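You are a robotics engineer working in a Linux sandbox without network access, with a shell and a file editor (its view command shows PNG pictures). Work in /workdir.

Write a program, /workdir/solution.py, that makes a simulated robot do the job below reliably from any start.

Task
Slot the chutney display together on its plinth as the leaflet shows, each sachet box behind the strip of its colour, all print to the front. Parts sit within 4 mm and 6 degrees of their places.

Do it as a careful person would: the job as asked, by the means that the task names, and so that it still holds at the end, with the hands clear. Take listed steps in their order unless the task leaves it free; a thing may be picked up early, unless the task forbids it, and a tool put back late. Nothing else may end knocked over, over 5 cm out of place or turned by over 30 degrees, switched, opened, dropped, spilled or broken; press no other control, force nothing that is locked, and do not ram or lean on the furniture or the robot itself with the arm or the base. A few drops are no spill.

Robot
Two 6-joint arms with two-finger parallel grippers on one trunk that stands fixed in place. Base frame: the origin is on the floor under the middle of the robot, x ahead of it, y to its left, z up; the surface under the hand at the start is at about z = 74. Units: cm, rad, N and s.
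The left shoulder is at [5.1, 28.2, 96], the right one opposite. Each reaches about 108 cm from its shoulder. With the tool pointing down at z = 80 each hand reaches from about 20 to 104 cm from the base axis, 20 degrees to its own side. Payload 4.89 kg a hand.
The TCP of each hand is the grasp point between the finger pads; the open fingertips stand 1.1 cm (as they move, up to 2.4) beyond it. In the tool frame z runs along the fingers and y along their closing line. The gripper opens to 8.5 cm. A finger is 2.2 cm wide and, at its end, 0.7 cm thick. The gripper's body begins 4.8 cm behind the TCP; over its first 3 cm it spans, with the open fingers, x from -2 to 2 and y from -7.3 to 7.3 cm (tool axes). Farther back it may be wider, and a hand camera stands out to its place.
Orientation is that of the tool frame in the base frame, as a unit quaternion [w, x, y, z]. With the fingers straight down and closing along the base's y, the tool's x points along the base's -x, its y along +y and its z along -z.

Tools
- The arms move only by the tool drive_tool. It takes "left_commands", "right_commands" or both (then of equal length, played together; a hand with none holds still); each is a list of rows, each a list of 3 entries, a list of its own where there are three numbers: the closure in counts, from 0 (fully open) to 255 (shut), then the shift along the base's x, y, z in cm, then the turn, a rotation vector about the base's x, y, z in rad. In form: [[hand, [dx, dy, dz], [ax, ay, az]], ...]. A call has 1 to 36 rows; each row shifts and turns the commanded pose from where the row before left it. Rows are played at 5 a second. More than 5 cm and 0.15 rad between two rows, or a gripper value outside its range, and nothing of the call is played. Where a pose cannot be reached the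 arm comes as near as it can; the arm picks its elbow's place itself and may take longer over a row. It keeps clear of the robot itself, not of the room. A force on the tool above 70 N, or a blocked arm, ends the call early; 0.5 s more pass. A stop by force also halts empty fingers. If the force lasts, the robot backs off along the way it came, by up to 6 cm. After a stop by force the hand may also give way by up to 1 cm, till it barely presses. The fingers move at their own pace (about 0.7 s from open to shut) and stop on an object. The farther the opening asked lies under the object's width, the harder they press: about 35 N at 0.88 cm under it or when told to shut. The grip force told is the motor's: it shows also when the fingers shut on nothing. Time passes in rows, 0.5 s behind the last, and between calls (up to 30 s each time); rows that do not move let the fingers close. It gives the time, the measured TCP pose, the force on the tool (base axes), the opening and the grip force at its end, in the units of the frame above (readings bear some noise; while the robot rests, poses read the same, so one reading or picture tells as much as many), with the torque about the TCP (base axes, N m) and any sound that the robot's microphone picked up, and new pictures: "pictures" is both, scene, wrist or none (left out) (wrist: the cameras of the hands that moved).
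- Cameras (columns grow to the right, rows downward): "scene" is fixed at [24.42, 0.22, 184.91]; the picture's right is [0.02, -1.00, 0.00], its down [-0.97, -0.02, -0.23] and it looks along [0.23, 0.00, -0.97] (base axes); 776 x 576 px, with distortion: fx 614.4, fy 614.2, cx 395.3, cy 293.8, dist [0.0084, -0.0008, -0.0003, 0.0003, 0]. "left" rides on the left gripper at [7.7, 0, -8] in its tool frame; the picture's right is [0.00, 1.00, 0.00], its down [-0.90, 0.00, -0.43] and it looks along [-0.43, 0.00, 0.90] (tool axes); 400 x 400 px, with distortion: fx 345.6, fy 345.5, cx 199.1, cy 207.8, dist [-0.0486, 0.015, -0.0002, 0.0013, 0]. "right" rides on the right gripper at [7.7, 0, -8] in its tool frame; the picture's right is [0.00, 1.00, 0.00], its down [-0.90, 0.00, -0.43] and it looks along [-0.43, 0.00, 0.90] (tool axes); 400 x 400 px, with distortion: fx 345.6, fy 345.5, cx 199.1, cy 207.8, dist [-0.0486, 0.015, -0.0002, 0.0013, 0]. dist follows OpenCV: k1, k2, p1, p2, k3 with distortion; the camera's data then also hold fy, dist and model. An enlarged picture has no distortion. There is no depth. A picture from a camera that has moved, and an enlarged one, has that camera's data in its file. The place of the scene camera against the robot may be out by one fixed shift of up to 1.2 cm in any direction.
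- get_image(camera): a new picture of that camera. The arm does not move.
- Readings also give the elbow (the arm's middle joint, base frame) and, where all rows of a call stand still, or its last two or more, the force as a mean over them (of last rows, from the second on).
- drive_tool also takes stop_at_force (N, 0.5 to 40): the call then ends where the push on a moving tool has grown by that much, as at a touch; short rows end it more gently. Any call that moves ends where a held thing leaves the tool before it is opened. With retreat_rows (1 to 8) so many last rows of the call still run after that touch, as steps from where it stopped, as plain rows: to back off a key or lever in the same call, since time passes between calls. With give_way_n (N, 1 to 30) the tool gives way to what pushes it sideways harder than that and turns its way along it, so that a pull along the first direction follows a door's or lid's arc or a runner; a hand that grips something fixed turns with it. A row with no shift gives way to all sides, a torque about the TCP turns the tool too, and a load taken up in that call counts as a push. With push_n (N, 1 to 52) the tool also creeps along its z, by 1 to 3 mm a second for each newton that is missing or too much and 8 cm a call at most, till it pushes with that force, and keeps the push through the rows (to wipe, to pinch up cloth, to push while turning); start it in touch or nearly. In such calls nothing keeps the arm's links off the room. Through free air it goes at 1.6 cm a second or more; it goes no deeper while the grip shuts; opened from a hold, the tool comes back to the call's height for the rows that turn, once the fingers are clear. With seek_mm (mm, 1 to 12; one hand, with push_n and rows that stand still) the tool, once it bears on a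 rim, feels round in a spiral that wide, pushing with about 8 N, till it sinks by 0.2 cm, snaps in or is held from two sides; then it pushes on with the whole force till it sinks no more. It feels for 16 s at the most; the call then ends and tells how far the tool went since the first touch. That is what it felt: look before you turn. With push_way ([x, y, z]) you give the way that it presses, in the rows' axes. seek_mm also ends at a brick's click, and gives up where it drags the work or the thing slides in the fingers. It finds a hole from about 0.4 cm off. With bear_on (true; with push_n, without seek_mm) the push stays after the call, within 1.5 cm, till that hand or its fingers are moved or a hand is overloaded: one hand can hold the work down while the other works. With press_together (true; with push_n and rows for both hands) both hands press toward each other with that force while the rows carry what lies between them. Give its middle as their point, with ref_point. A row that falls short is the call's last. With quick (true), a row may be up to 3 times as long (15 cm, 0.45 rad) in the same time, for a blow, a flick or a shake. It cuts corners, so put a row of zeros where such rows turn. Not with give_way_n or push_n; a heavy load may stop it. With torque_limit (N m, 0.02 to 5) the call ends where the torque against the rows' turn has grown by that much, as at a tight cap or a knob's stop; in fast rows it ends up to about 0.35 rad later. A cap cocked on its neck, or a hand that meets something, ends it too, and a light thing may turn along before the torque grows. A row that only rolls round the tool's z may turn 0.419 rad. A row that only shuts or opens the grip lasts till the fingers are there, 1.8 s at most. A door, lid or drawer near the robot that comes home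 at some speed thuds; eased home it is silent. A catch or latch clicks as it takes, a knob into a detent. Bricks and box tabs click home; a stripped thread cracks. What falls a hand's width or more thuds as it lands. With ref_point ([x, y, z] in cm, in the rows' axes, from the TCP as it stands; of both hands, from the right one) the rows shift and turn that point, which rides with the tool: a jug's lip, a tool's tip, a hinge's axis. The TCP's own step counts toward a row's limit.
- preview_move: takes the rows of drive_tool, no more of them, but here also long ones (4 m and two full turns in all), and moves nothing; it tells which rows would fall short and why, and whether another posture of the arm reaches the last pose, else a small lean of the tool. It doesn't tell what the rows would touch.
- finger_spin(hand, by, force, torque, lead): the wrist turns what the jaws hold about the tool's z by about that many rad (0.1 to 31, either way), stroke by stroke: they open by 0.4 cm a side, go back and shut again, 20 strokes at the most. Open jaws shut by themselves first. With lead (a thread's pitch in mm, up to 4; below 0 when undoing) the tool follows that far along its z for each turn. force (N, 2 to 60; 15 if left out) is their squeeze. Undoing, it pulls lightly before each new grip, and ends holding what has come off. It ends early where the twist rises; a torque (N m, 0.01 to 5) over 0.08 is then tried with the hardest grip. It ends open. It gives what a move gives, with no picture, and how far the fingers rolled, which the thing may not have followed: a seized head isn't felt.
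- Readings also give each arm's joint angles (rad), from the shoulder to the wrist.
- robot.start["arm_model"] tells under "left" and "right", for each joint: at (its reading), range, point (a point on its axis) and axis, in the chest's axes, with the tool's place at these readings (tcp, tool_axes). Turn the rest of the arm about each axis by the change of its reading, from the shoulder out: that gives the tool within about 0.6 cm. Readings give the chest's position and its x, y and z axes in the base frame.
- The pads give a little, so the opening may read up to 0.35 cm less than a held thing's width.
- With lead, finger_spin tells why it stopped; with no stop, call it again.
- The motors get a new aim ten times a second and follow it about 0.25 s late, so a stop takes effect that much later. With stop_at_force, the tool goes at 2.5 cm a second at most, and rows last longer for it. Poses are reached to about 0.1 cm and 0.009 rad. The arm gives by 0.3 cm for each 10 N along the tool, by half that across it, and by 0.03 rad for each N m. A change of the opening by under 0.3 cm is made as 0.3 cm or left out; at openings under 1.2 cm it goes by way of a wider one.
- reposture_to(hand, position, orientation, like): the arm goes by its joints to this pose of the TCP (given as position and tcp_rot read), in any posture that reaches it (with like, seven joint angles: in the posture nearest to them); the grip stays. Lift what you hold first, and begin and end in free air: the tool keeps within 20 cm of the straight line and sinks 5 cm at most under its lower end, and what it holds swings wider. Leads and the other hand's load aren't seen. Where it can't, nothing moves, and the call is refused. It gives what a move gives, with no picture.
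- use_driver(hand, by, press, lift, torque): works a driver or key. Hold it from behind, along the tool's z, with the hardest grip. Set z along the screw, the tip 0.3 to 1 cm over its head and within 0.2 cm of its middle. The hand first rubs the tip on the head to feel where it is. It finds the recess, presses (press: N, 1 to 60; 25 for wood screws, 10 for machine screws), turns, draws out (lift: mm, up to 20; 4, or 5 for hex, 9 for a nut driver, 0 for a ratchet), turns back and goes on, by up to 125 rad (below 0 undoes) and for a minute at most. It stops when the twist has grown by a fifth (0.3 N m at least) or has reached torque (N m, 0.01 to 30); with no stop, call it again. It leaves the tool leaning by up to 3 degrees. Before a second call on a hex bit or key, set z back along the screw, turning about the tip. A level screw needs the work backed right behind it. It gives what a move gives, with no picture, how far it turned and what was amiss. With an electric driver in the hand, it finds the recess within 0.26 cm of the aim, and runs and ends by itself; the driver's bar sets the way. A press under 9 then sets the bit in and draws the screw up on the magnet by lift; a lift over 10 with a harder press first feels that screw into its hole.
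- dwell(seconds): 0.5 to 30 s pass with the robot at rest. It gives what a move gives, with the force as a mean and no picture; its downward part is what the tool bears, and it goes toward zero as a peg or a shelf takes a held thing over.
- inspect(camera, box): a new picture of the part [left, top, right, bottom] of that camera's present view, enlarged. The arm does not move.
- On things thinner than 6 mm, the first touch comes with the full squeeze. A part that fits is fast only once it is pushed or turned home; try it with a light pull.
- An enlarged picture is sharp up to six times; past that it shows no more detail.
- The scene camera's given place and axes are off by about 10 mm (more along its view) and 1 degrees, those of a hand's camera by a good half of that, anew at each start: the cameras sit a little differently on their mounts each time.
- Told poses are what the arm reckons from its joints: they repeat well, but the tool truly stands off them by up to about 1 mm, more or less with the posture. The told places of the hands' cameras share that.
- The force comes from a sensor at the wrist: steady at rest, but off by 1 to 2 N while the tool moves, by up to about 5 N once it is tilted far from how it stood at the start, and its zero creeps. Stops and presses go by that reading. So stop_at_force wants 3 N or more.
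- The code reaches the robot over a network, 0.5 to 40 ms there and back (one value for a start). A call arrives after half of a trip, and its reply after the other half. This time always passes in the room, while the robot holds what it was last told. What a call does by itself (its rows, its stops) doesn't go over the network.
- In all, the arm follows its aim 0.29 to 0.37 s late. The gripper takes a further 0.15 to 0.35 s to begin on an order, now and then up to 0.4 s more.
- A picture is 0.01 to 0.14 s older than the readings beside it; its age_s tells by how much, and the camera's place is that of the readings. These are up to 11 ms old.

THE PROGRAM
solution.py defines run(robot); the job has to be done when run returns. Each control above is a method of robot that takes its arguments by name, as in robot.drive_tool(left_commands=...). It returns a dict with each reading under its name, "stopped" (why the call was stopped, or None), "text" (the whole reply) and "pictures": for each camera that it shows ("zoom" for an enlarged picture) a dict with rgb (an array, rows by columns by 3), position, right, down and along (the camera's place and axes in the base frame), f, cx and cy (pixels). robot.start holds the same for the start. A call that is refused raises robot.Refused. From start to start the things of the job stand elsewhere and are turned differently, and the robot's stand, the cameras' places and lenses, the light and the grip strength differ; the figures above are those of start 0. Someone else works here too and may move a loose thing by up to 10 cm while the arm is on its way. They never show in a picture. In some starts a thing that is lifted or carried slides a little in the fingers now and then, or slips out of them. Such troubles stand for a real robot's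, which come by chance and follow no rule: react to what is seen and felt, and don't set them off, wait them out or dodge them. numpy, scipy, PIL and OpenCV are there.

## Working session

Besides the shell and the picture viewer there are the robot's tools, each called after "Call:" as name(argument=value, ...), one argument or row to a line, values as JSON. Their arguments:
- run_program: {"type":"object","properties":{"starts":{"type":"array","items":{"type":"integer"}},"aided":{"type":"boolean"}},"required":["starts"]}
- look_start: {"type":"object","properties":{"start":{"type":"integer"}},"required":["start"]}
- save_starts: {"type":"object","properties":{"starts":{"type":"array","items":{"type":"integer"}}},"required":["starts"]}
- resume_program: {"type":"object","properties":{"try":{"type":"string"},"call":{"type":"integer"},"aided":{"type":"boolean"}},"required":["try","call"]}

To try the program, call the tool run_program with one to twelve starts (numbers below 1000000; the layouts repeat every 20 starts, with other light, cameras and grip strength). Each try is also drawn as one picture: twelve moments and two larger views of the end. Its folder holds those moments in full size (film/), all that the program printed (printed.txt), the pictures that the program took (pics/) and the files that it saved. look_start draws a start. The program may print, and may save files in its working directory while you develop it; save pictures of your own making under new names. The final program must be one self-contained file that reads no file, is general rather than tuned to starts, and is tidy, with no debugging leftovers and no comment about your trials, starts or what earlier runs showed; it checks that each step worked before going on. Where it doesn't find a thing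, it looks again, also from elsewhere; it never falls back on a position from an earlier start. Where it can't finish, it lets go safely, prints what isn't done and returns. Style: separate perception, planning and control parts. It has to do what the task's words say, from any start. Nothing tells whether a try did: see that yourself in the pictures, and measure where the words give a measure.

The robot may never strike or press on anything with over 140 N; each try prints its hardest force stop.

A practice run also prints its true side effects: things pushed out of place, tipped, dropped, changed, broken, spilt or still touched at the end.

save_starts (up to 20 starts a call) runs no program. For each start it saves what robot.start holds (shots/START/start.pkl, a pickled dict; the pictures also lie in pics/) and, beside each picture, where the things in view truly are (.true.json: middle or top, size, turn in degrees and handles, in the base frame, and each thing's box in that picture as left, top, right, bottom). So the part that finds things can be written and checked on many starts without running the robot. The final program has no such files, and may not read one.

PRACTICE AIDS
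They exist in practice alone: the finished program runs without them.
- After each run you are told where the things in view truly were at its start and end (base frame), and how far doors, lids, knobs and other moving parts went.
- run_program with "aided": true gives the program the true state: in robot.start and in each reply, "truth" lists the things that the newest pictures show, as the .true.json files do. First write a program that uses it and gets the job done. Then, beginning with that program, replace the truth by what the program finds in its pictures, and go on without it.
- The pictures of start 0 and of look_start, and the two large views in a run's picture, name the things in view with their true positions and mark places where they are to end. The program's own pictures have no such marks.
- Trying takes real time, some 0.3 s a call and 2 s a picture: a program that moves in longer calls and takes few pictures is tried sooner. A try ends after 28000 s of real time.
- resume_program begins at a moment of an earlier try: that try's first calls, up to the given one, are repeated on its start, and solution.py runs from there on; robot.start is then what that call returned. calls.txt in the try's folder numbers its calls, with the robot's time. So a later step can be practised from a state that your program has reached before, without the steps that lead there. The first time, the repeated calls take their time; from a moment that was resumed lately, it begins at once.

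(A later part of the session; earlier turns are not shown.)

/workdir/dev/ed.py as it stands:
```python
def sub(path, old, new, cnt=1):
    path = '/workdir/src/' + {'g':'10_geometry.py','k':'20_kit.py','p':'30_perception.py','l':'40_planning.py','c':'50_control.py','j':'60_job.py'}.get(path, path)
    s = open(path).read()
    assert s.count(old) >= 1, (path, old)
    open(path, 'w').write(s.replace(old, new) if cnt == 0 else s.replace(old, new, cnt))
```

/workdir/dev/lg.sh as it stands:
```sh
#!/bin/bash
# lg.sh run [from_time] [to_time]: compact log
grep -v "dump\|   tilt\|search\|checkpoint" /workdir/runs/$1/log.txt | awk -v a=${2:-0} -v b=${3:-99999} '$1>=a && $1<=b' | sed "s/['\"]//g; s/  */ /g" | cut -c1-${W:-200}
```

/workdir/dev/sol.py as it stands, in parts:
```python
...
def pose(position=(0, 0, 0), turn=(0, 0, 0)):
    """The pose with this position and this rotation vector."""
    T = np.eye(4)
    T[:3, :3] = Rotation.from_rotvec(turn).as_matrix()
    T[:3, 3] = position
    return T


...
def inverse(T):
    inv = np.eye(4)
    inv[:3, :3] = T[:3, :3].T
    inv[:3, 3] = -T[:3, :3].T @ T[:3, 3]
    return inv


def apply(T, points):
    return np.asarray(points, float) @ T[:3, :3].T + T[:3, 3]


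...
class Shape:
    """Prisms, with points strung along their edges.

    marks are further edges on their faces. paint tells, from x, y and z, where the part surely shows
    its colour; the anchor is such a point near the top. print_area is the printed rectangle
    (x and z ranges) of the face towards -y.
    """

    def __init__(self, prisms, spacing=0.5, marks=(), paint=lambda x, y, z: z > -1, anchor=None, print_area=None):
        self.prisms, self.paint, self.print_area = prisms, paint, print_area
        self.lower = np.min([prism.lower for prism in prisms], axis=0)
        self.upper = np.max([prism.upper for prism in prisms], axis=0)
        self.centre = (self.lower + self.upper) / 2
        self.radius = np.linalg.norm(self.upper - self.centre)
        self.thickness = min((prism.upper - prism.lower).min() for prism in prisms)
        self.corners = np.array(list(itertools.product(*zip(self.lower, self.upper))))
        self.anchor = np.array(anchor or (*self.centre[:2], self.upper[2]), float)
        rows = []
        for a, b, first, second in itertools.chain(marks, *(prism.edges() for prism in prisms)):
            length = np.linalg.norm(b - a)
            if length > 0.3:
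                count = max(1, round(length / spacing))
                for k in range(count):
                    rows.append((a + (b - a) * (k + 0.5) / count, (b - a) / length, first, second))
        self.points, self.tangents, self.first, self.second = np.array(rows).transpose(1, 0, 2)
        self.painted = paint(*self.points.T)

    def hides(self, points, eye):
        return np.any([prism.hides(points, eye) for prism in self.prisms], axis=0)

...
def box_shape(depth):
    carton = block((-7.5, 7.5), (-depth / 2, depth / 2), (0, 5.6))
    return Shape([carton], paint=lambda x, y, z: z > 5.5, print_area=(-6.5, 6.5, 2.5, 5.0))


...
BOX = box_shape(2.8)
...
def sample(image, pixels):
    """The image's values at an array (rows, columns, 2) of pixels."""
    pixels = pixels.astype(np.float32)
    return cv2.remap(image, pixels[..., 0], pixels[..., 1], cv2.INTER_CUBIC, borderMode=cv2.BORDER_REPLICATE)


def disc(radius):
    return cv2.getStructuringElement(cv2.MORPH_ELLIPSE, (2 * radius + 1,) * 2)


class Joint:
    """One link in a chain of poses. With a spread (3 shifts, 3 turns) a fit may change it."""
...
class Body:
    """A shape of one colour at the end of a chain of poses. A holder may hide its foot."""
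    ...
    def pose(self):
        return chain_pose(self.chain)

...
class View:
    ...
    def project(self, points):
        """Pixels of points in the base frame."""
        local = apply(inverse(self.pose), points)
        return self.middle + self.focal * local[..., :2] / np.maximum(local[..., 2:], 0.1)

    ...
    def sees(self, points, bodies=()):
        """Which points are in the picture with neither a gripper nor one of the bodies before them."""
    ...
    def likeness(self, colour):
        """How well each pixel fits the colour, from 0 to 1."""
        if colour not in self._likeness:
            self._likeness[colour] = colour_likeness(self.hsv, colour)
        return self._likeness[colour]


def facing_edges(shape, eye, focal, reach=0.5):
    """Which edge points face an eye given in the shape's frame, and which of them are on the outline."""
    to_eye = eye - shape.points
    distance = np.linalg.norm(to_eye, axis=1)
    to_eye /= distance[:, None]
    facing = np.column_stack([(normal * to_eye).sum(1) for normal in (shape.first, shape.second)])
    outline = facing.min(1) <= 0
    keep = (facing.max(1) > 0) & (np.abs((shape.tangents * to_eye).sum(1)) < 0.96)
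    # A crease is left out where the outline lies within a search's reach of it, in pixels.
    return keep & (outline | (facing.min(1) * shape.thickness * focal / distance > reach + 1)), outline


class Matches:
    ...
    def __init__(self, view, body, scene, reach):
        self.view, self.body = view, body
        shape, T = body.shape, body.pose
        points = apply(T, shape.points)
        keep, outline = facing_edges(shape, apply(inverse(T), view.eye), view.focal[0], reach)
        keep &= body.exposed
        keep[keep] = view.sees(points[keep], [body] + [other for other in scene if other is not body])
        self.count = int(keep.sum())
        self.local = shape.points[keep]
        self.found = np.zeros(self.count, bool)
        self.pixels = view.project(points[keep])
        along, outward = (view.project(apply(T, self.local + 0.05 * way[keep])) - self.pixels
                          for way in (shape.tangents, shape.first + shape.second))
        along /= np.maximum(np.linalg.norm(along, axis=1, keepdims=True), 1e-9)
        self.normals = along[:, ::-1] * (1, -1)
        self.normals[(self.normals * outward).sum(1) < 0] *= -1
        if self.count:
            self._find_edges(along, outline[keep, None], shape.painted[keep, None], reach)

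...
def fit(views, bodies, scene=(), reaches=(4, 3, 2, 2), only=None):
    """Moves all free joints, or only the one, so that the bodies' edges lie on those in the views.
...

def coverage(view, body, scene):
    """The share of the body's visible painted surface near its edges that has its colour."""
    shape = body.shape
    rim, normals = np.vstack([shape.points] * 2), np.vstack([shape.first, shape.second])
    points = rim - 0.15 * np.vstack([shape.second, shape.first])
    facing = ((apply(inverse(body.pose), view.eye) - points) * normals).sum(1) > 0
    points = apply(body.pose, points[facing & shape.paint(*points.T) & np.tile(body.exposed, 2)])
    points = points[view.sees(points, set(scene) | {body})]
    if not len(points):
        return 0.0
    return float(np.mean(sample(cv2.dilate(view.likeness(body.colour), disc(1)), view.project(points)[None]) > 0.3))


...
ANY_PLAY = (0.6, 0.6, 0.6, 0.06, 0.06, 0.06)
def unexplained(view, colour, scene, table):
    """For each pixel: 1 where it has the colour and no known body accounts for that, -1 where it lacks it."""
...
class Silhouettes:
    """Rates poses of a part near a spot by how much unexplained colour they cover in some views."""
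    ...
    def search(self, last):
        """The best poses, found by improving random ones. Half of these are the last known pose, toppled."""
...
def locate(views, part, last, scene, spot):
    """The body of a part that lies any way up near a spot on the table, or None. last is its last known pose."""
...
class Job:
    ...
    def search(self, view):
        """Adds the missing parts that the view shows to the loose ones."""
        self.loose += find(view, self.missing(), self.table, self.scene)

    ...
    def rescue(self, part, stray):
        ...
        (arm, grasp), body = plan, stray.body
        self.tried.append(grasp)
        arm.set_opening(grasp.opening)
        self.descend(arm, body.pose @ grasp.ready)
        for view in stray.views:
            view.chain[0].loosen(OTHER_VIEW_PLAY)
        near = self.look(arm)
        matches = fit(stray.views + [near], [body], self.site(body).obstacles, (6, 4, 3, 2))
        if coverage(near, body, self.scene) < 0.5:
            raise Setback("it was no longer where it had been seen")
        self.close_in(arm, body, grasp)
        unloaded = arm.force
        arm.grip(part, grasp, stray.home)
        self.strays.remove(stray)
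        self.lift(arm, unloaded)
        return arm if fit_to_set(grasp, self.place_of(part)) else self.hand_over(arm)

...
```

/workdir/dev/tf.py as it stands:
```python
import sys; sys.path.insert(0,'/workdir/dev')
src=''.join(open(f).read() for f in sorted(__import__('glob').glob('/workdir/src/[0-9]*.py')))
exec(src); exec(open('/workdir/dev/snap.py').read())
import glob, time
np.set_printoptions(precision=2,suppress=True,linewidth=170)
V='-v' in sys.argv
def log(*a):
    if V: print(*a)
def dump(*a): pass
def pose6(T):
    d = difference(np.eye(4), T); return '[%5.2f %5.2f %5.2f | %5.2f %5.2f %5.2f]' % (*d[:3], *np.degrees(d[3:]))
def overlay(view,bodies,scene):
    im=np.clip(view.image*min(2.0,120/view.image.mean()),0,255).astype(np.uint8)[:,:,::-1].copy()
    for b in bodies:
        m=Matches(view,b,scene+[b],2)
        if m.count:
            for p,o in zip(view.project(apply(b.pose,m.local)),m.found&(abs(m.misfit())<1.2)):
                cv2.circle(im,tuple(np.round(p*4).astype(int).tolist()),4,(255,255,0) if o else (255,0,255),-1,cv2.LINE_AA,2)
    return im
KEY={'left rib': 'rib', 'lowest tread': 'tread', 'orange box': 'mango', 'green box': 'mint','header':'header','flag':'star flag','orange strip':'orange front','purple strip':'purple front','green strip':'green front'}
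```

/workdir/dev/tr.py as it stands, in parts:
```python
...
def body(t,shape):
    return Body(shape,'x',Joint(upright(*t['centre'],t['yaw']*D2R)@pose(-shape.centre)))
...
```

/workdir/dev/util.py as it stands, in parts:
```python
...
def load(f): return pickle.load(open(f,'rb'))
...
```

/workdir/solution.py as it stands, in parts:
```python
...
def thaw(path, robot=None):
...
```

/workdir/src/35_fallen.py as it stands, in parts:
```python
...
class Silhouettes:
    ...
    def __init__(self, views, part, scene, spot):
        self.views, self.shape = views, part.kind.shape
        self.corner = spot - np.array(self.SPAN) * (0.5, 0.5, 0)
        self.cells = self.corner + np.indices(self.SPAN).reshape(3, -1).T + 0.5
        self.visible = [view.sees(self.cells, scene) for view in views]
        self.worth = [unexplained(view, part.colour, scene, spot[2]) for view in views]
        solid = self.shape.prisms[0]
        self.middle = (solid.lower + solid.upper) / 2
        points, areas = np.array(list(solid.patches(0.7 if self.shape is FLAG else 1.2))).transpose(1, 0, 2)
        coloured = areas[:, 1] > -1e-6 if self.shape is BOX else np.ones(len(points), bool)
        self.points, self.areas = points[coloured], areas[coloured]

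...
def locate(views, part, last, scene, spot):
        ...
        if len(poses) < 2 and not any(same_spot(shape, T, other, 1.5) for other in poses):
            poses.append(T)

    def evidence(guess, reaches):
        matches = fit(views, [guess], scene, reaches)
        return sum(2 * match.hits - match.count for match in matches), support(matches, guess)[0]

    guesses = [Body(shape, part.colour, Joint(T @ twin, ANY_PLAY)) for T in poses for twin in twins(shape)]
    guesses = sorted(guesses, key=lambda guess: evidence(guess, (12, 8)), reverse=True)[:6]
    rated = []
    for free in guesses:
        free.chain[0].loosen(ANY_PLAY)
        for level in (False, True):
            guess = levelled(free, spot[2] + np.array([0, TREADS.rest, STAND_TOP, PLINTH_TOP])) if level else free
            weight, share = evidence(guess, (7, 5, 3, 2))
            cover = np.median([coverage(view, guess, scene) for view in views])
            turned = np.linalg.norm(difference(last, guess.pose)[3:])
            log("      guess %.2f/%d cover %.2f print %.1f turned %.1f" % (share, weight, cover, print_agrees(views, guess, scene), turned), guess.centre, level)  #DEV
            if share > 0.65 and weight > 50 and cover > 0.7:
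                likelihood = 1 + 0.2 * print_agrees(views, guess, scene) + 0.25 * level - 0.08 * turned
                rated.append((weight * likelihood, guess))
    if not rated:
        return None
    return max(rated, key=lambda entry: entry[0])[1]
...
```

Call:
run_program(
  starts=[0,1,2,3],
  aided=true,
)

```text
start 0: the program ran to its end; ended at 951 s after 615 calls; force stops 0; side effects: none; picture: runs/031_start0/film.png
truly, at the start (base frame, cm): display plinth middle [53.8, 4.0, 75.2], turned -91.0 degrees; stepped rib middle [62.3, 39.2, 84.0], turned -80.0 degrees; stepped rib middle [67.2, 40.1, 84.0], turned -80.0 degrees; stepped rib middle [72.1, 40.9, 84.0], turned -80.0 degrees; display tread middle [36.8, -25.5, 75.6], turned -93.0 degrees; orange front strip middle [47.5, 36.5, 77.6], turned -80.0 degrees; mango sachet box middle [63.1, -20.5, 76.8], turned -91.0 degrees; display tread middle [45.1, -25.8, 75.6], turned -93.0 degrees; green front strip middle [52.4, 37.4, 77.6], turned -80.0 degrees; mint sachet box middle [38.5, 1.6, 76.8], turned -94.0 degrees; display tread middle [53.3, -26.2, 75.6], turned -93.0 degrees; purple front strip middle [42.6, 35.6, 77.6], turned -80.0 degrees; date sachet box middle [67.5, -22.0, 76.8], turned -90.0 degrees; red header board middle [57.3, 38.3, 81.1], turned -80.0 degrees; star flag middle [60.8, -35.6, 85.2], turned -88.0 degrees; leaflet middle [79.4, -18.0, 87.3], turned -90.0 degrees
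truly, at the end (base frame, cm): display plinth middle [53.8, 4.0, 75.2], turned -91.0 degrees; stepped rib middle [53.9, 11.5, 83.9], turned -1.0 degrees; stepped rib middle [53.8, 4.0, 83.9], turned -1.0 degrees; stepped rib middle [53.7, -3.5, 83.9], turned -1.0 degrees; display tread middle [47.5, 4.1, 80.6], turned -90.0 degrees; orange front strip middle [44.8, 4.1, 79.8], turned -91.0 degrees; mango sachet box middle [47.4, 4.2, 83.7], turned -91.0 degrees; display tread middle [53.5, 4.0, 85.1], turned -90.0 degrees; green front strip middle [50.8, 4.1, 84.3], turned -91.0 degrees; mint sachet box middle [53.5, 4.1, 88.2], turned -91.0 degrees; display tread middle [59.5, 3.9, 89.6], turned -90.0 degrees; purple front strip middle [56.8, 4.0, 88.8], turned -91.0 degrees; date sachet box middle [59.5, 4.0, 92.7], turned -91.0 degrees; red header board middle [62.8, 3.9, 95.9], turned -91.0 degrees; star flag middle [47.3, -7.9, 85.2], turned -91.0 degrees; coriander sauce bottle middle [46.2, -49.2, 84.2], turned -55.0 degrees
[('header', 'carry', 0.94, 0), ('green box', 'carry', 0.23, 0), ('right rib', 'carry', 0.59, 0)]
202 SETBACK right rib it slipped out of the fingers
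483 SETBACK green strip it slipped out of the fingers
713 SETBACK green box it slipped out of the fingers
built

start 1: the program ran to its end; ended at 987 s after 617 calls; force stops 0; side effects: none; picture: runs/031_start1/film.png
truly, at the start (base frame, cm): display plinth middle [58.7, -7.1, 75.2], turned -89.0 degrees; stepped rib middle [61.6, 29.5, 84.0], turned -85.0 degrees; stepped rib middle [66.6, 30.0, 84.0], turned -85.0 degrees; stepped rib middle [71.6, 30.4, 84.0], turned -85.0 degrees; display tread middle [42.5, -34.8, 75.6], turned -86.0 degrees; orange front strip middle [46.7, 28.2, 77.6], turned -85.0 degrees; mango sachet box middle [66.6, -31.6, 76.8], turned -97.0 degrees; display tread middle [50.7, -34.3, 75.6], turned -86.0 degrees; green front strip middle [51.7, 28.7, 77.6], turned -85.0 degrees; mint sachet box middle [40.8, 6.9, 76.8], turned -85.0 degrees; display tread middle [59.0, -33.8, 75.6], turned -86.0 degrees; purple front strip middle [41.7, 27.8, 77.6], turned -85.0 degrees; date sachet box middle [72.5, -32.0, 76.8], turned -90.0 degrees; red header board middle [56.7, 29.1, 81.1], turned -85.0 degrees; star flag middle [69.6, -44.6, 85.2], turned -88.0 degrees; board stand middle [56.7, 29.1, 75.0], turned -85.0 degrees
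truly, at the end (base frame, cm): display plinth middle [58.7, -7.1, 75.2], turned -89.0 degrees; stepped rib middle [58.6, 0.4, 83.9], turned 1.0 degrees; stepped rib middle [58.7, -7.1, 83.9], turned 1.0 degrees; stepped rib middle [58.8, -14.6, 83.9], turned 1.0 degrees; display tread middle [52.4, -7.2, 80.6], turned -89.0 degrees; orange front strip middle [49.8, -7.2, 79.8], turned -89.0 degrees; mango sachet box middle [52.4, -7.2, 83.7], turned -89.0 degrees; display tread middle [58.4, -7.2, 85.1], turned -89.0 degrees; green front strip middle [55.7, -7.2, 84.3], turned -89.0 degrees; mint sachet box middle [58.3, -7.1, 88.2], turned -89.0 degrees; display tread middle [64.4, -7.1, 89.6], turned 91.0 degrees; purple front strip middle [61.7, -7.1, 88.8], turned -89.0 degrees; date sachet box middle [64.5, -7.0, 92.7], turned -89.0 degrees; red header board middle [67.7, -7.0, 95.9], turned -89.0 degrees; star flag middle [52.5, -19.2, 85.2], turned -89.0 degrees; coriander sauce bottle middle [51.2, -59.2, 84.2], turned -55.0 degrees
[('lowest tread', 'lifted', 0, 0), ('purple box', 'carry', 0.44, 0), ('orange strip', 'carry', 0.62, 0)]
256 SETBACK lowest tread it slipped out of the fingers
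457 SETBACK orange strip it slipped out of the fingers
783 SETBACK purple box it slipped out of the fingers
built

start 2: the program ran to its end; ended at 865 s after 582 calls; force stops 4, the hardest at 119 N; side effects: none; picture: runs/031_start2/film.png
truly, at the start (base frame, cm): display plinth middle [60.4, -5.7, 75.2], turned -96.0 degrees; stepped rib middle [69.8, 29.0, 84.0], turned -85.0 degrees; stepped rib middle [74.7, 29.5, 84.0], turned -85.0 degrees; stepped rib middle [79.7, 29.9, 84.0], turned -85.0 degrees; display tread middle [41.3, -34.5, 75.6], turned -94.0 degrees; orange front strip middle [54.8, 27.5, 77.6], turned -85.0 degrees; mango sachet box middle [66.1, -29.8, 76.8], turned -85.0 degrees; display tread middle [49.6, -35.1, 75.6], turned -94.0 degrees; green front strip middle [59.8, 28.0, 77.6], turned -85.0 degrees; mint sachet box middle [41.2, -10.4, 76.8], turned 79.0 degrees; display tread middle [57.9, -35.7, 75.6], turned -94.0 degrees; purple front strip middle [49.8, 27.1, 77.6], turned -85.0 degrees; date sachet box middle [72.5, -32.0, 76.8], turned -90.0 degrees; red header board middle [64.8, 28.5, 81.1], turned -85.0 degrees; star flag middle [65.6, -42.7, 85.2], turned -115.0 degrees; tread rest middle [49.6, -35.1, 74.7], turned -94.0 degrees
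truly, at the end (base frame, cm): display plinth middle [60.4, -5.7, 75.2], turned -96.0 degrees; stepped rib middle [61.2, 1.7, 83.9], turned -6.0 degrees; stepped rib middle [60.4, -5.7, 83.9], turned -6.0 degrees; stepped rib middle [59.6, -13.2, 83.9], turned -6.0 degrees; display tread middle [54.2, -5.1, 80.6], turned -96.0 degrees; orange front strip middle [51.5, -4.8, 79.8], turned -96.0 degrees; mango sachet box middle [69.6, -29.3, 75.4], turned -91.0 degrees; display tread middle [60.1, -5.8, 85.1], turned 84.0 degrees; green front strip middle [57.4, -5.5, 84.3], turned -96.0 degrees; mint sachet box middle [41.2, -10.4, 76.8], turned 79.0 degrees; display tread middle [66.1, -6.3, 89.6], turned 84.0 degrees; purple front strip middle [63.4, -6.0, 88.8], turned -96.0 degrees; date sachet box middle [74.0, -32.1, 76.8], turned -91.0 degrees; red header board middle [69.8, 29.1, 81.1], turned -84.0 degrees; star flag middle [65.6, -42.7, 85.2], turned -115.0 degrees; coriander sauce bottle middle [51.2, -59.2, 84.2], turned -55.0 degrees
[('green box', 'carry', 0.27, 0), ('middle rib', 'carry', 0.66, 0), ('header', 'carry', 0.52, 0)]
161 SETBACK middle rib it slipped out of the fingers
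362 SETBACK middle tread it slipped out of the fingers
556 SETBACK green strip it slipped out of the fingers
740 SETBACK orange box it slipped out of the fingers
776 SETBACK orange box the right arm did not get where it was sent
804 SETBACK orange box the right arm did not get where it was sent
807 SETBACK orange box the right arm did not get where it was sent
833 SETBACK orange box the right arm did not get where it was sent
860 SETBACK orange box the right arm did not get where it was sent
Stopped the orange box failed, as the right arm did not get where it was sent

start 3: the program ran to its end; ended at 1248 s after 776 calls; force stops 0; side effects: none; picture: runs/031_start3/film.png
truly, at the start (base frame, cm): display plinth middle [54.2, 2.4, 75.2], turned -82.0 degrees; stepped rib middle [58.6, 32.8, 84.0], turned -89.0 degrees; stepped rib middle [63.6, 32.9, 84.0], turned -89.0 degrees; stepped rib middle [68.6, 32.9, 84.0], turned -89.0 degrees; display tread middle [35.5, -29.0, 75.6], turned -92.0 degrees; orange front strip middle [43.6, 32.6, 77.6], turned -89.0 degrees; mango sachet box middle [61.1, -25.5, 76.8], turned -83.0 degrees; display tread middle [43.8, -29.3, 75.6], turned -92.0 degrees; green front strip middle [48.6, 32.7, 77.6], turned -89.0 degrees; mint sachet box middle [33.3, 7.1, 76.8], turned -87.0 degrees; display tread middle [52.1, -29.5, 75.6], turned -92.0 degrees; purple front strip middle [38.6, 32.6, 77.6], turned -89.0 degrees; date sachet box middle [66.7, -24.5, 76.8], turned -88.0 degrees; red header board middle [53.6, 32.8, 81.1], turned -89.0 degrees; star flag middle [62.2, -41.4, 85.2], turned -77.0 degrees; leaflet middle [79.7, -22.9, 87.3], turned -90.0 degrees
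truly, at the end (base frame, cm): display plinth middle [54.2, 2.4, 75.2], turned -82.0 degrees; stepped rib middle [53.1, 9.8, 83.9], turned 8.0 degrees; stepped rib middle [54.1, 2.4, 83.9], turned 8.0 degrees; stepped rib middle [55.2, -5.1, 83.9], turned 8.0 degrees; display tread middle [47.9, 1.5, 80.6], turned -82.0 degrees; orange front strip middle [45.3, 1.1, 79.8], turned -82.0 degrees; mango sachet box middle [47.9, 1.4, 83.7], turned -82.0 degrees; display tread middle [53.8, 2.3, 85.1], turned -82.0 degrees; green front strip middle [51.2, 1.9, 84.3], turned -82.0 degrees; mint sachet box middle [53.9, 2.3, 88.2], turned -82.0 degrees; display tread middle [59.7, 3.2, 89.6], turned 98.0 degrees; purple front strip middle [57.1, 2.8, 88.8], turned -82.0 degrees; date sachet box middle [59.8, 3.2, 92.7], turned -82.0 degrees; red header board middle [63.1, 3.6, 95.9], turned -82.0 degrees; star flag middle [49.7, -10.3, 85.2], turned -82.0 degrees; coriander sauce bottle middle [46.2, -54.2, 84.2], turned -55.0 degrees
[('purple box', 'carry', 0.57, 0), ('middle tread', 'lifted', 0, 0), ('right rib', 'carry', 0.92, 0)]
212 SETBACK right rib it slipped out of the fingers
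367 SETBACK middle tread it slipped out of the fingers
597 SETBACK green strip the header did not go into another slot of the stand
687 SETBACK green strip it was no longer where it had been seen
831 SETBACK orange box it slipped out of the fingers
991 SETBACK purple box it slipped out of the fingers
1050 SETBACK purple box it slipped out of the fingers
built
```

```bash
cd /workdir && W=210 dev/lg.sh 031_start2 725 810 | grep -v "guess\|   display\|   print" | head -40; grep -n "checkpoint" runs/031_start2/log.txt | tail -12 | cut -c1-60
```

```text
 729 support [1.00/94/1.00, 1.00/72/1.00, 0.99/93/1.00, 0.89/50/1.00]
 729 grasp orange [ 66.2 -29.87 76.71] yaw -84.5 tilt 0.1 opening 3.9 width 2.8 [0. 0. 3.9] True 1 [-84.53 -0.11 0.04]
 736 gripped 2.65 8.2 [ 1. 0.6 -0.3]
 738 lifted True [ 0.6 0.1 -1.6] 2.65
 740 right stopped: stopped in row 8 (right hand): the held thing left the tool; the comma [65.94, -29.39, 102.98] [1.4, 0.4, 0.1] 2.31
 740 SETBACK orange box it slipped out of the fingers
 740 at [(left, array([ 41.33, 12.5 , 106.53]), 8.53), (right, array([ 65.94, -29.39, 102.98]), 2.31)]
 760 silhouettes [43.54 42.93 42.08 41.89 40.82 40.47]
 760 LOCATED orange box None None
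 776 right stopped: stopped in row 19 (right hand): the force on the tool passed its limit [88.02, -42.68, 108.45] [-4.7, 2.0, 0.4] 8.45
 776 SETBACK orange box the right arm did not get where it was sent
 776 at [(left, array([ 41.98, 45.99, 113.92]), 8.53), (right, array([ 88.02, -42.68, 108.45]), 8.45)]
 790 silhouettes [42.81 42.43 42.27 41.48 41.45 39.97]
 790 LOCATED orange box None None
 804 right stopped: stopped in row 20 (right hand): the force on the tool passed its limit [89.17, -42.53, 109.6] [-3.0, -0.2, 2.1] 7.28
 804 SETBACK orange box the right arm did not get where it was sent
 804 at [(left, array([ 41.86, 46.03, 113.94]), 8.53), (right, array([ 89.17, -42.53, 109.6 ]), 7.28)]
 807 SETBACK orange box the right arm did not get where it was sent
 807 at [(left, array([ 41.99, 45.96, 113.91]), 8.53), (right, array([ 72.49, -18.43, 105.09]), 8.53)]
482:  715    checkpoint 454 orange box
502:  740    checkpoint 471 setback
504:  745    checkpoint 473 orange box
527:  776    checkpoint 501 setback
528:  776    checkpoint 501 orange box
550:  804    checkpoint 527 setback
551:  804    checkpoint 527 orange box
555:  807    checkpoint 529 setback
556:  807    checkpoint 529 orange box
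578:  833    checkpoint 555 setback
579:  833    checkpoint 555 orange box
601:  860    checkpoint 581 setback
```

View /workdir/runs/031_start2/film.png

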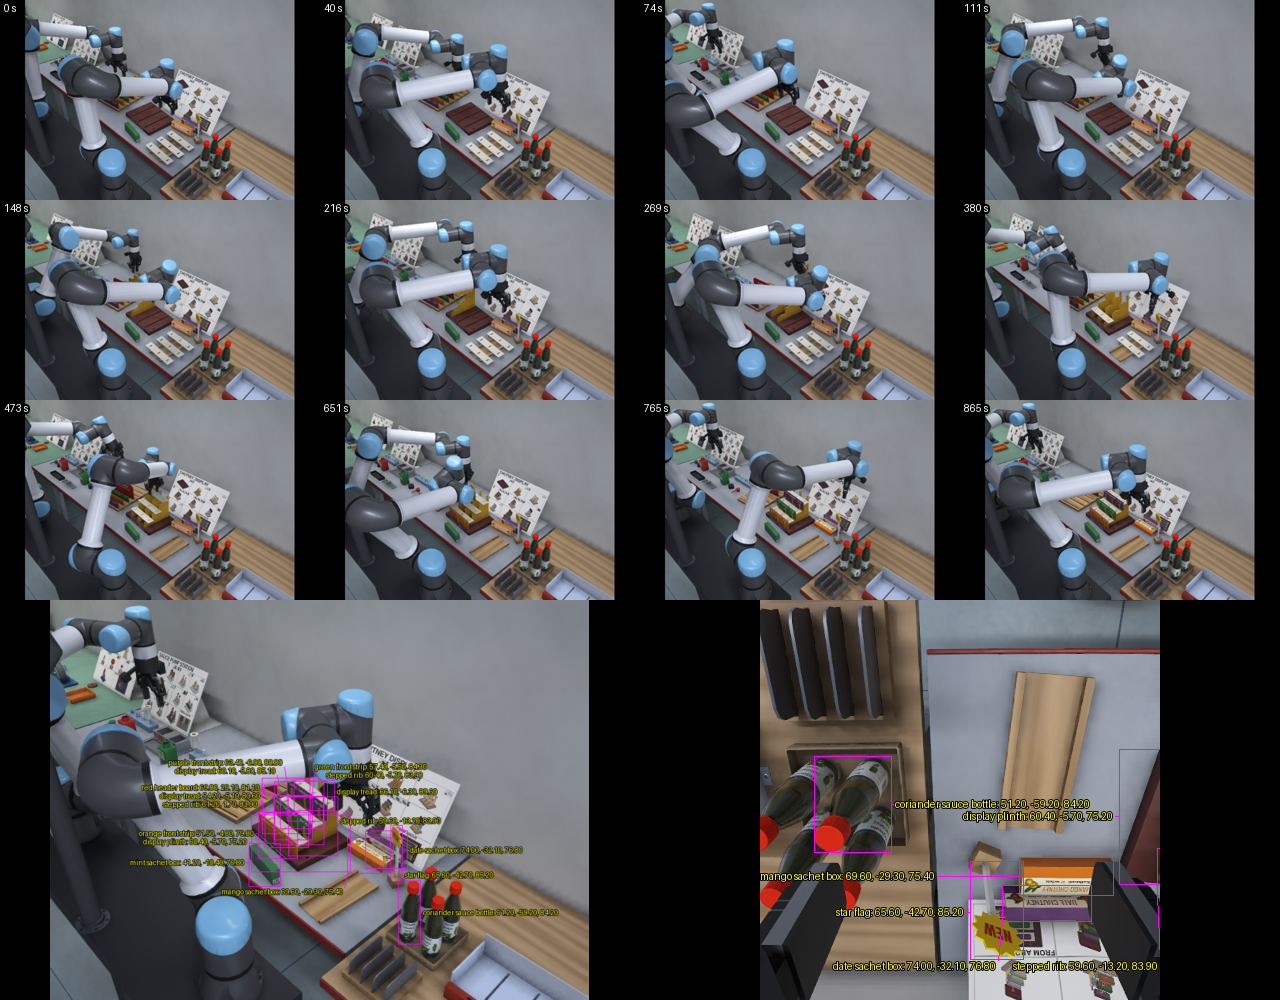

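```bash
cd /workdir && cat > /tmp/w.py <<'E'
import json,glob,numpy as np
for s in range(20):
    T={}
    for f in glob.glob(f'shots/{s}/**/*.true.json',recursive=True):
        d=json.load(open(f)); L=d.get('things',d) if isinstance(d,dict) else d
        for t in L:
            if isinstance(t,dict) and 'centre' in t: T[(t['name'],round(t['centre'][0]),round(t['centre'][1]))]=t
    g=lambda n:[t['centre'] for k,t in T.items() if n in k[0]]
    kit=[t for k,t in T.items() if any(n in k[0] for n in('rib','box','flag','plinth','display tread','strip','header'))]
    lf=g('leaflet'); b=g('bottle')
    print(s,'plinth',g('plinth')[0][:2],'leaflet',lf and lf[0],'kit x max',max(t['centre'][0] for t in kit),'y',min(t['centre'][1] for t in kit),max(t['centre'][1] for t in kit),'bottle',b and max(b,key=lambda c:c[1])[:2], 'date',g('date')[0][:2] if g('date') else None)
print(set(k[0] for k in T)); print([t for k,t in T.items() if 'leaflet' in k[0]])
E
python3 /tmp/w.py; grep -n "dump" runs/031_start2/log.txt | awk '$2>735' | head -3; ls runs/031_start2/m*.pkl | tail -5
```

```text
0 plinth [53.8, 4.0] leaflet [79.4, -18.0, 87.3] kit x max 72.1 y -35.6 40.9 bottle [] date [67.5, -22.0]
1 plinth [58.7, -7.1] leaflet [] kit x max 72.5 y -44.6 30.4 bottle [] date [72.5, -32.0]
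2 plinth [60.4, -5.7] leaflet [] kit x max 79.7 y -42.7 29.9 bottle [] date [72.5, -32.0]
3 plinth [54.2, 2.4] leaflet [79.7, -22.9, 87.3] kit x max 68.6 y -41.4 32.9 bottle [] date [66.7, -24.5]
4 plinth [57.8, 3.4] leaflet [] kit x max 75.7 y -35.4 41.0 bottle [] date [71.8, -20.1]
5 plinth [61.8, -6.2] leaflet [] kit x max 72.4 y -45.7 24.9 bottle [] date [72.0, -31.3]
6 plinth [41.6, -11.3] leaflet [] kit x max 59.6 y -51.4 23.5 bottle [] date [57.5, -37.0]
7 plinth [60.2, 13.5] leaflet [] kit x max 72.5 y -32.0 44.5 bottle [] date [72.5, -17.0]
8 plinth [64.4, -2.3] leaflet [] kit x max 83.7 y -41.3 30.9 bottle [] date [77.0, -27.0]
9 plinth [60.7, -5.9] leaflet [] kit x max 73.6 y -44.4 31.1 bottle [] date [72.1, -31.1]
10 plinth [59.7, 2.7] leaflet [] kit x max 75.3 y -40.6 32.4 bottle [] date [72.5, -27.0]
11 plinth [64.8, 8.3] leaflet [] kit x max 87.5 y -30.1 41.3 bottle [] date [76.5, -15.3]
12 plinth [62.7, -1.4] leaflet [] kit x max 87.0 y -40.0 33.6 bottle [] date [77.5, -27.0]
13 plinth [56.3, -0.5] leaflet [79.4, -23.0, 87.3] kit x max 67.8 y -40.6 34.8 bottle [] date [67.5, -27.0]
14 plinth [65.5, 9.1] leaflet [] kit x max 79.3 y -30.4 37.8 bottle [] date [76.7, -17.7]
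15 plinth [57.5, -4.1] leaflet [] kit x max 72.5 y -45.3 30.9 bottle [58.8, -59.2] date [72.5, -32.0]
16 plinth [60.3, -5.8] leaflet [] kit x max 72.5 y -46.6 25.2 bottle [] date [72.5, -32.0]
17 plinth [57.5, 0.0] leaflet [] kit x max 73.6 y -39.8 27.7 bottle [] date [72.2, -26.8]
18 plinth [64.8, 4.9] leaflet [] kit x max 78.0 y -35.8 35.5 bottle [] date [77.5, -22.0]
19 plinth [55.8, -7.0] leaflet [] kit x max 71.7 y -49.1 22.9 bottle [] date [67.5, -37.0]
{'display tread', 'purple front strip', 'red header board', 'star flag', 'green front strip', 'mango sachet box', 'tread rest', 'mint sachet box', 'orange front strip', 'display plinth', 'date sachet box', 'stepped rib'}
[]
runs/031_start2/m051.pkl
runs/031_start2/m054.pkl
runs/031_start2/m055.pkl
runs/031_start2/m056.pkl
runs/031_start2/m059.pkl
```

```bash
cd /workdir && cat > dev/tl.py <<'E'
exec(open('/workdir/dev/tf.py').read())
part,last,views,obst,spot,truth=thaw(sys.argv[1])
t0=time.time(); body=locate(views,part,last,obst,spot); print('time %.1f'%(time.time()-t0), body and (body.centre, body.pose[:3,:3]))
ims=[overlay(v,[body] if body else [],obst) for v in views]
def crop(im,v):
    c=np.clip(v.project((body.centre if body else spot)[None])[0],100,300).astype(int); return cv2.resize(im[c[1]-100:c[1]+100,c[0]-100:c[0]+100],None,fx=1.6,fy=1.6,interpolation=cv2.INTER_CUBIC)
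W=[crop((np.dstack([unexplained(v,part.colour,obst,spot[2])]*3)*127+128).astype(np.uint8),v) for v in views]
cv2.imwrite('/tmp/o.png',np.vstack([np.hstack([crop(i,v) for i,v in zip(ims,views)]),np.hstack(W)]))
E
python3 dev/tl.py runs/031_start2/m059.pkl -v | head -20
```

```text
   silhouettes [43.31 43.25 42.87 42.67 42.64 42.54]
      guess 0.59/88 cover 0.00 print 1.0 turned 2.5 [ 69.29 -29.35  74.15] False
      guess 0.32/-221 cover 0.00 print 0.3 turned 3.1 [ 69.2  -29.37  74.06] True
      guess 0.59/88 cover 0.00 print -1.0 turned 3.1 [ 69.29 -29.35  74.15] False
      guess 0.32/-221 cover 0.00 print -0.3 turned 3.1 [ 69.2  -29.37  74.06] True
      guess 0.46/-39 cover 0.94 print 1.0 turned 3.0 [ 69.56 -29.43  74.97] False
      guess 0.84/303 cover 0.51 print 1.0 turned 3.1 [ 69.58 -29.38  75.41] True
      guess 0.46/-39 cover 0.94 print -1.0 turned 0.9 [ 69.56 -29.43  74.97] False
      guess 0.84/303 cover 0.51 print -1.0 turned 1.5 [ 69.58 -29.38  75.41] True
time 2.1 None
```

View /tmp/o.png

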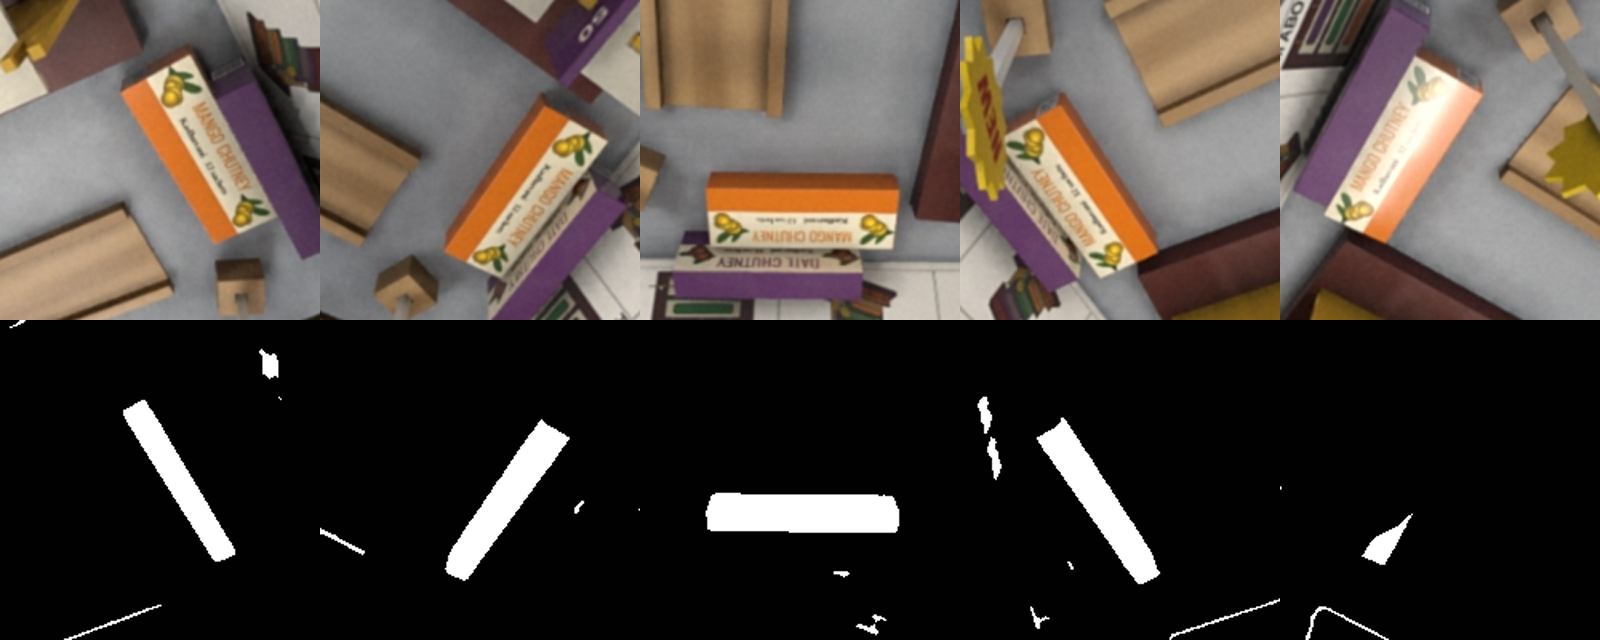

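```bash
cd /workdir && cat > /tmp/e3.py <<'E'
import sys; sys.path.insert(0,'/workdir/dev')
from ed import sub
sub('g','''    marks are further edges on their faces. paint tells, from x, y and z, where the part surely shows
    its colour; the anchor is such a point near the top. print_area is the printed rectangle
    (x and z ranges) of the face towards -y.
    """

    def __init__(self, prisms, spacing=0.5, marks=(), paint=lambda x, y, z: z > -1, anchor=None, print_area=None):
        self.prisms, self.paint, self.print_area = prisms, paint, print_area
''','''    marks are further edges on their faces. paint tells, from x, y and z, where the part surely shows
    its colour, whichever way its print faces; the anchor is such a point near the top. coat tells where
    it does once that way is known. print_area is the printed rectangle (x and z ranges) of the face towards -y.
    """

    def __init__(self, prisms, spacing=0.5, marks=(), paint=lambda x, y, z: z > -1, coat=None, anchor=None,
                 print_area=None):
        self.prisms, self.paint, self.coat, self.print_area = prisms, paint, coat, print_area
''')
sub('g','''        self.painted = paint(*self.points.T)
''','''        self.painted = paint(*self.points.T)
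        self.normals = np.array([self.first, self.second])
        self.rims = self.points - 0.15 * self.normals[::-1]  # by each point, one on either face
''')
sub('k','''    return Shape([carton], paint=lambda x, y, z: z > 5.5, print_area=(-6.5, 6.5, 2.5, 5.0))''',
'''    return Shape([carton], paint=lambda x, y, z: z > 5.5, print_area=(-6.5, 6.5, 2.5, 5.0),
                 coat=lambda x, y, z: (np.abs(x) < 7.45) & ((y > 0.05 - depth / 2) | (z < 1.7)))''')
sub('p','''    """Which edge points face an eye given in the shape's frame, and which of them are on the outline."""''',
'''    """Which edge points face an eye given in the shape's frame, which are on the outline, and which show paint."""''')
sub('p','''    facing = np.column_stack([(normal * to_eye).sum(1) for normal in (shape.first, shape.second)])
    outline = facing.min(1) <= 0
    keep = (facing.max(1) > 0) & (np.abs((shape.tangents * to_eye).sum(1)) < 0.96)
    # A crease is left out where the outline lies within a search's reach of it, in pixels.
    return keep & (outline | (facing.min(1) * shape.thickness * focal / distance > reach + 1)), outline
''','''    facing = (shape.normals * to_eye).sum(2)
    outline = facing.min(0) <= 0
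    keep = (facing.max(0) > 0) & (np.abs((shape.tangents * to_eye).sum(1)) < 0.96)
    # A crease is left out where the outline lies within a search's reach of it, in pixels.
    keep &= outline | (facing.min(0) * shape.thickness * focal / distance > reach + 1)
    return keep, outline, shape.painted & np.any((facing > 0) & shape.paint(*shape.rims.T).T, axis=0)
''')
sub('p','''        keep, outline = facing_edges(''','''        keep, outline, painted = facing_edges(''')
sub('p','''shape.painted[keep, None], reach)''','''painted[keep, None], reach)''')
sub('p','''for way in (shape.tangents, shape.first + shape.second))''','''for way in (shape.tangents, shape.normals.sum(0)))''')
sub('p','''def coverage(view, body, scene):
    """The share of the body's visible painted surface near its edges that has its colour."""
    shape = body.shape
    rim, normals = np.vstack([shape.points] * 2), np.vstack([shape.first, shape.second])
    points = rim - 0.15 * np.vstack([shape.second, shape.first])
    facing = ((apply(inverse(body.pose), view.eye) - points) * normals).sum(1) > 0
    points = apply(body.pose, points[facing & shape.paint(*points.T) & np.tile(body.exposed, 2)])
''','''def coverage(view, body, scene, paint=None):
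    """The share of the body's visible painted surface near its edges that has its colour."""
    shape = body.shape
    facing = ((apply(inverse(body.pose), view.eye) - shape.rims) * shape.normals).sum(2) > 0
    points = apply(body.pose, shape.rims[facing & (paint or shape.paint)(*shape.rims.T).T & body.exposed])
''')
sub('g','''        self.points, self.tangents, self.first, self.second = np.array(rows).transpose(1, 0, 2)
        self.painted = paint(*self.points.T)
        self.normals = np.array([self.first, self.second])
''','''        self.points, self.tangents, *normals = np.array(rows).transpose(1, 0, 2)
        self.painted = paint(*self.points.T)
        self.normals = np.array(normals)
''')
F='35_fallen.py'
sub(F,'''        coloured = areas[:, 1] > -1e-6 if self.shape is BOX else np.ones(len(points), bool)''',
'''        coloured = self.shape.coat(*points.T) if self.shape.coat else slice(None)''')
sub(F,'''reverse=True)[:6]''','''reverse=True)[:8]''')
sub(F,'''coverage(view, guess, scene) for view in views])''','''coverage(view, guess, scene, shape.coat) for view in views])''')
sub('j','''        if coverage(near, body, self.scene) < 0.5:''','''        if coverage(near, body, self.scene, body.shape.coat) < 0.5:''')
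E
python3 /tmp/e3.py; grep -n "\.first\b\|\.second\b" src/*.py; python3 dev/tl.py runs/031_start2/m059.pkl -v | head -24; cat dev/tf2.py
```

```text
   silhouettes [70.18 70.05 69.92 69.87 69.56 69.1 ]
      guess 0.94/400 cover 0.48 print 1.0 turned 3.1 [ 69.62 -29.38  75.42] False
      guess 0.94/398 cover 0.47 print 1.0 turned 3.1 [ 69.62 -29.39  75.31] True
      guess 0.94/400 cover 0.61 print -1.0 turned 1.6 [ 69.62 -29.38  75.42] False
      guess 0.94/398 cover 0.60 print -1.0 turned 1.6 [ 69.62 -29.39  75.31] True
      guess 0.95/404 cover 0.69 print 1.0 turned 1.6 [ 69.62 -29.38  75.41] False
      guess 0.95/404 cover 0.69 print 1.0 turned 1.6 [ 69.63 -29.39  75.32] True
      guess 0.95/404 cover 0.61 print -1.0 turned 3.1 [ 69.62 -29.38  75.41] False
      guess 0.95/404 cover 0.60 print -1.0 turned 3.1 [ 69.63 -29.39  75.32] True
time 2.1 None
exec(open('/workdir/dev/tf.py').read())
for k in (RIBS,TREADS,STRIPS,BOXES,HEADERS,FLAGS):
    t0=time.time(); print(len(all_grasps(k)), '%.1fs'%(time.time()-t0), end='; ')
print()
for f in sorted(glob.glob('/workdir/runs/027*/f_*%s*.pkl'%sys.argv[1])):
    part,last,views,scene,truth=thaw(f)
    spot=np.r_[apply(last,part.kind.shape.centre)[:2],74.0]
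    stand=None
    if part.kind in (RIBS,STRIPS,HEADERS):
        stand=find_stand(views,upright(*last[:2,3],74,yaw_of(last)),74.0,scene)
        ts=[t for t in truth if 'stand' in t['name']]
        se=stand and ts and (stand.centre-min(ts,key=lambda t:np.linalg.norm(np.array(t['centre'])-stand.centre))['centre'])[:2]
    else: se=''
    obs=scene+([stand] if stand else [])
    b=locate(views,part,last,obs,spot)
    if not b: print(f,'NOT FOUND'); continue
    c=np.vstack([o.corners for o in scene]); site=Site(74.0,(c.min(0),c.max(0)),sorted(obs,key=lambda o:np.linalg.norm(o.centre-b.centre)))
    place=scene[0].pose@part.place
    t0=time.time(); g=next(plan_rescues(part.kind,b,place,site,[]),None); how=''
    if not g:
        for start,end,moved in plan_pushes(b,site):
            g=next(plan_rescues(part.kind,moved,place,site,[]),None)
            if g: how='push %s'%(end-start)[:2,3]; b=moved; break
    print(f[23:-4].ljust(22),se,'lean %.0f'%np.degrees(lean_of(b.pose)),'%.1fs'%(time.time()-t0),how,g and ('tips %s w %.1f o %.1f %s %s ang %s over %.1f'%(g.tips.round(1),g.width,g.opening,'final' if g.final else '','scoop' if len(g.way)>1 else '',np.degrees(tool_angles(b.pose@g.way[0])).round(),site.overstep(b.pose@g.way[0],g.opening))))
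```

```bash
cd /workdir && cat > /tmp/t.py <<'E'
exec(open('/workdir/dev/tf.py').read())
part,last,views,obst,spot,truth=thaw('/workdir/runs/031_start2/m059.pkl')
S=Silhouettes(views,part,obst,spot); T=S.search(last)[0]
b=Body(BOX,'orange',Joint(T,ANY_PLAY)); fit(views,[b],obst,(12,8,5,3,2)); print(b.pose)
ims=[]
for v in views:
    shape=BOX
    facing = ((apply(inverse(b.pose), v.eye) - shape.rims) * shape.normals).sum(2) > 0
    pts=apply(b.pose, shape.rims[facing & shape.coat(*shape.rims.T).T]); pts=pts[v.sees(pts,obst+[b])]
    ok=sample(cv2.dilate(v.likeness('orange'), disc(1)), v.project(pts)[None])[0]>0.3
    print(len(pts),ok.mean(), sample(v.hsv,v.project(pts[~ok])[None])[0][::12])
E
python3 /tmp/t.py
```

```text
[[ -0.01   0.02   1.    66.83]
 [ -1.    -0.    -0.01 -29.36]
 [  0.    -1.     0.02  75.36]
 [  0.     0.     0.     1.  ]]
52 0.6923076923076923 [[ 28.14   0.31 117.33]
 [ 17.01   0.35  65.59]]
108 0.6944444444444444 [[ 18.43   0.37 107.11]
 [ 18.2    0.41  99.81]
 [ 18.04   0.4  102.81]]
108 0.9629629629629629 [[18.8   0.33 99.51]]
108 0.6851851851851852 [[ 17.51   0.33 102.66]
 [ 17.4    0.38 116.17]
 [ 18.37   0.38 119.88]]
41 0.34146341463414637 [[ 37.12   0.14 138.74]
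 [ 21.82   0.48 193.03]
 [ 21.15   0.41 192.93]]
```

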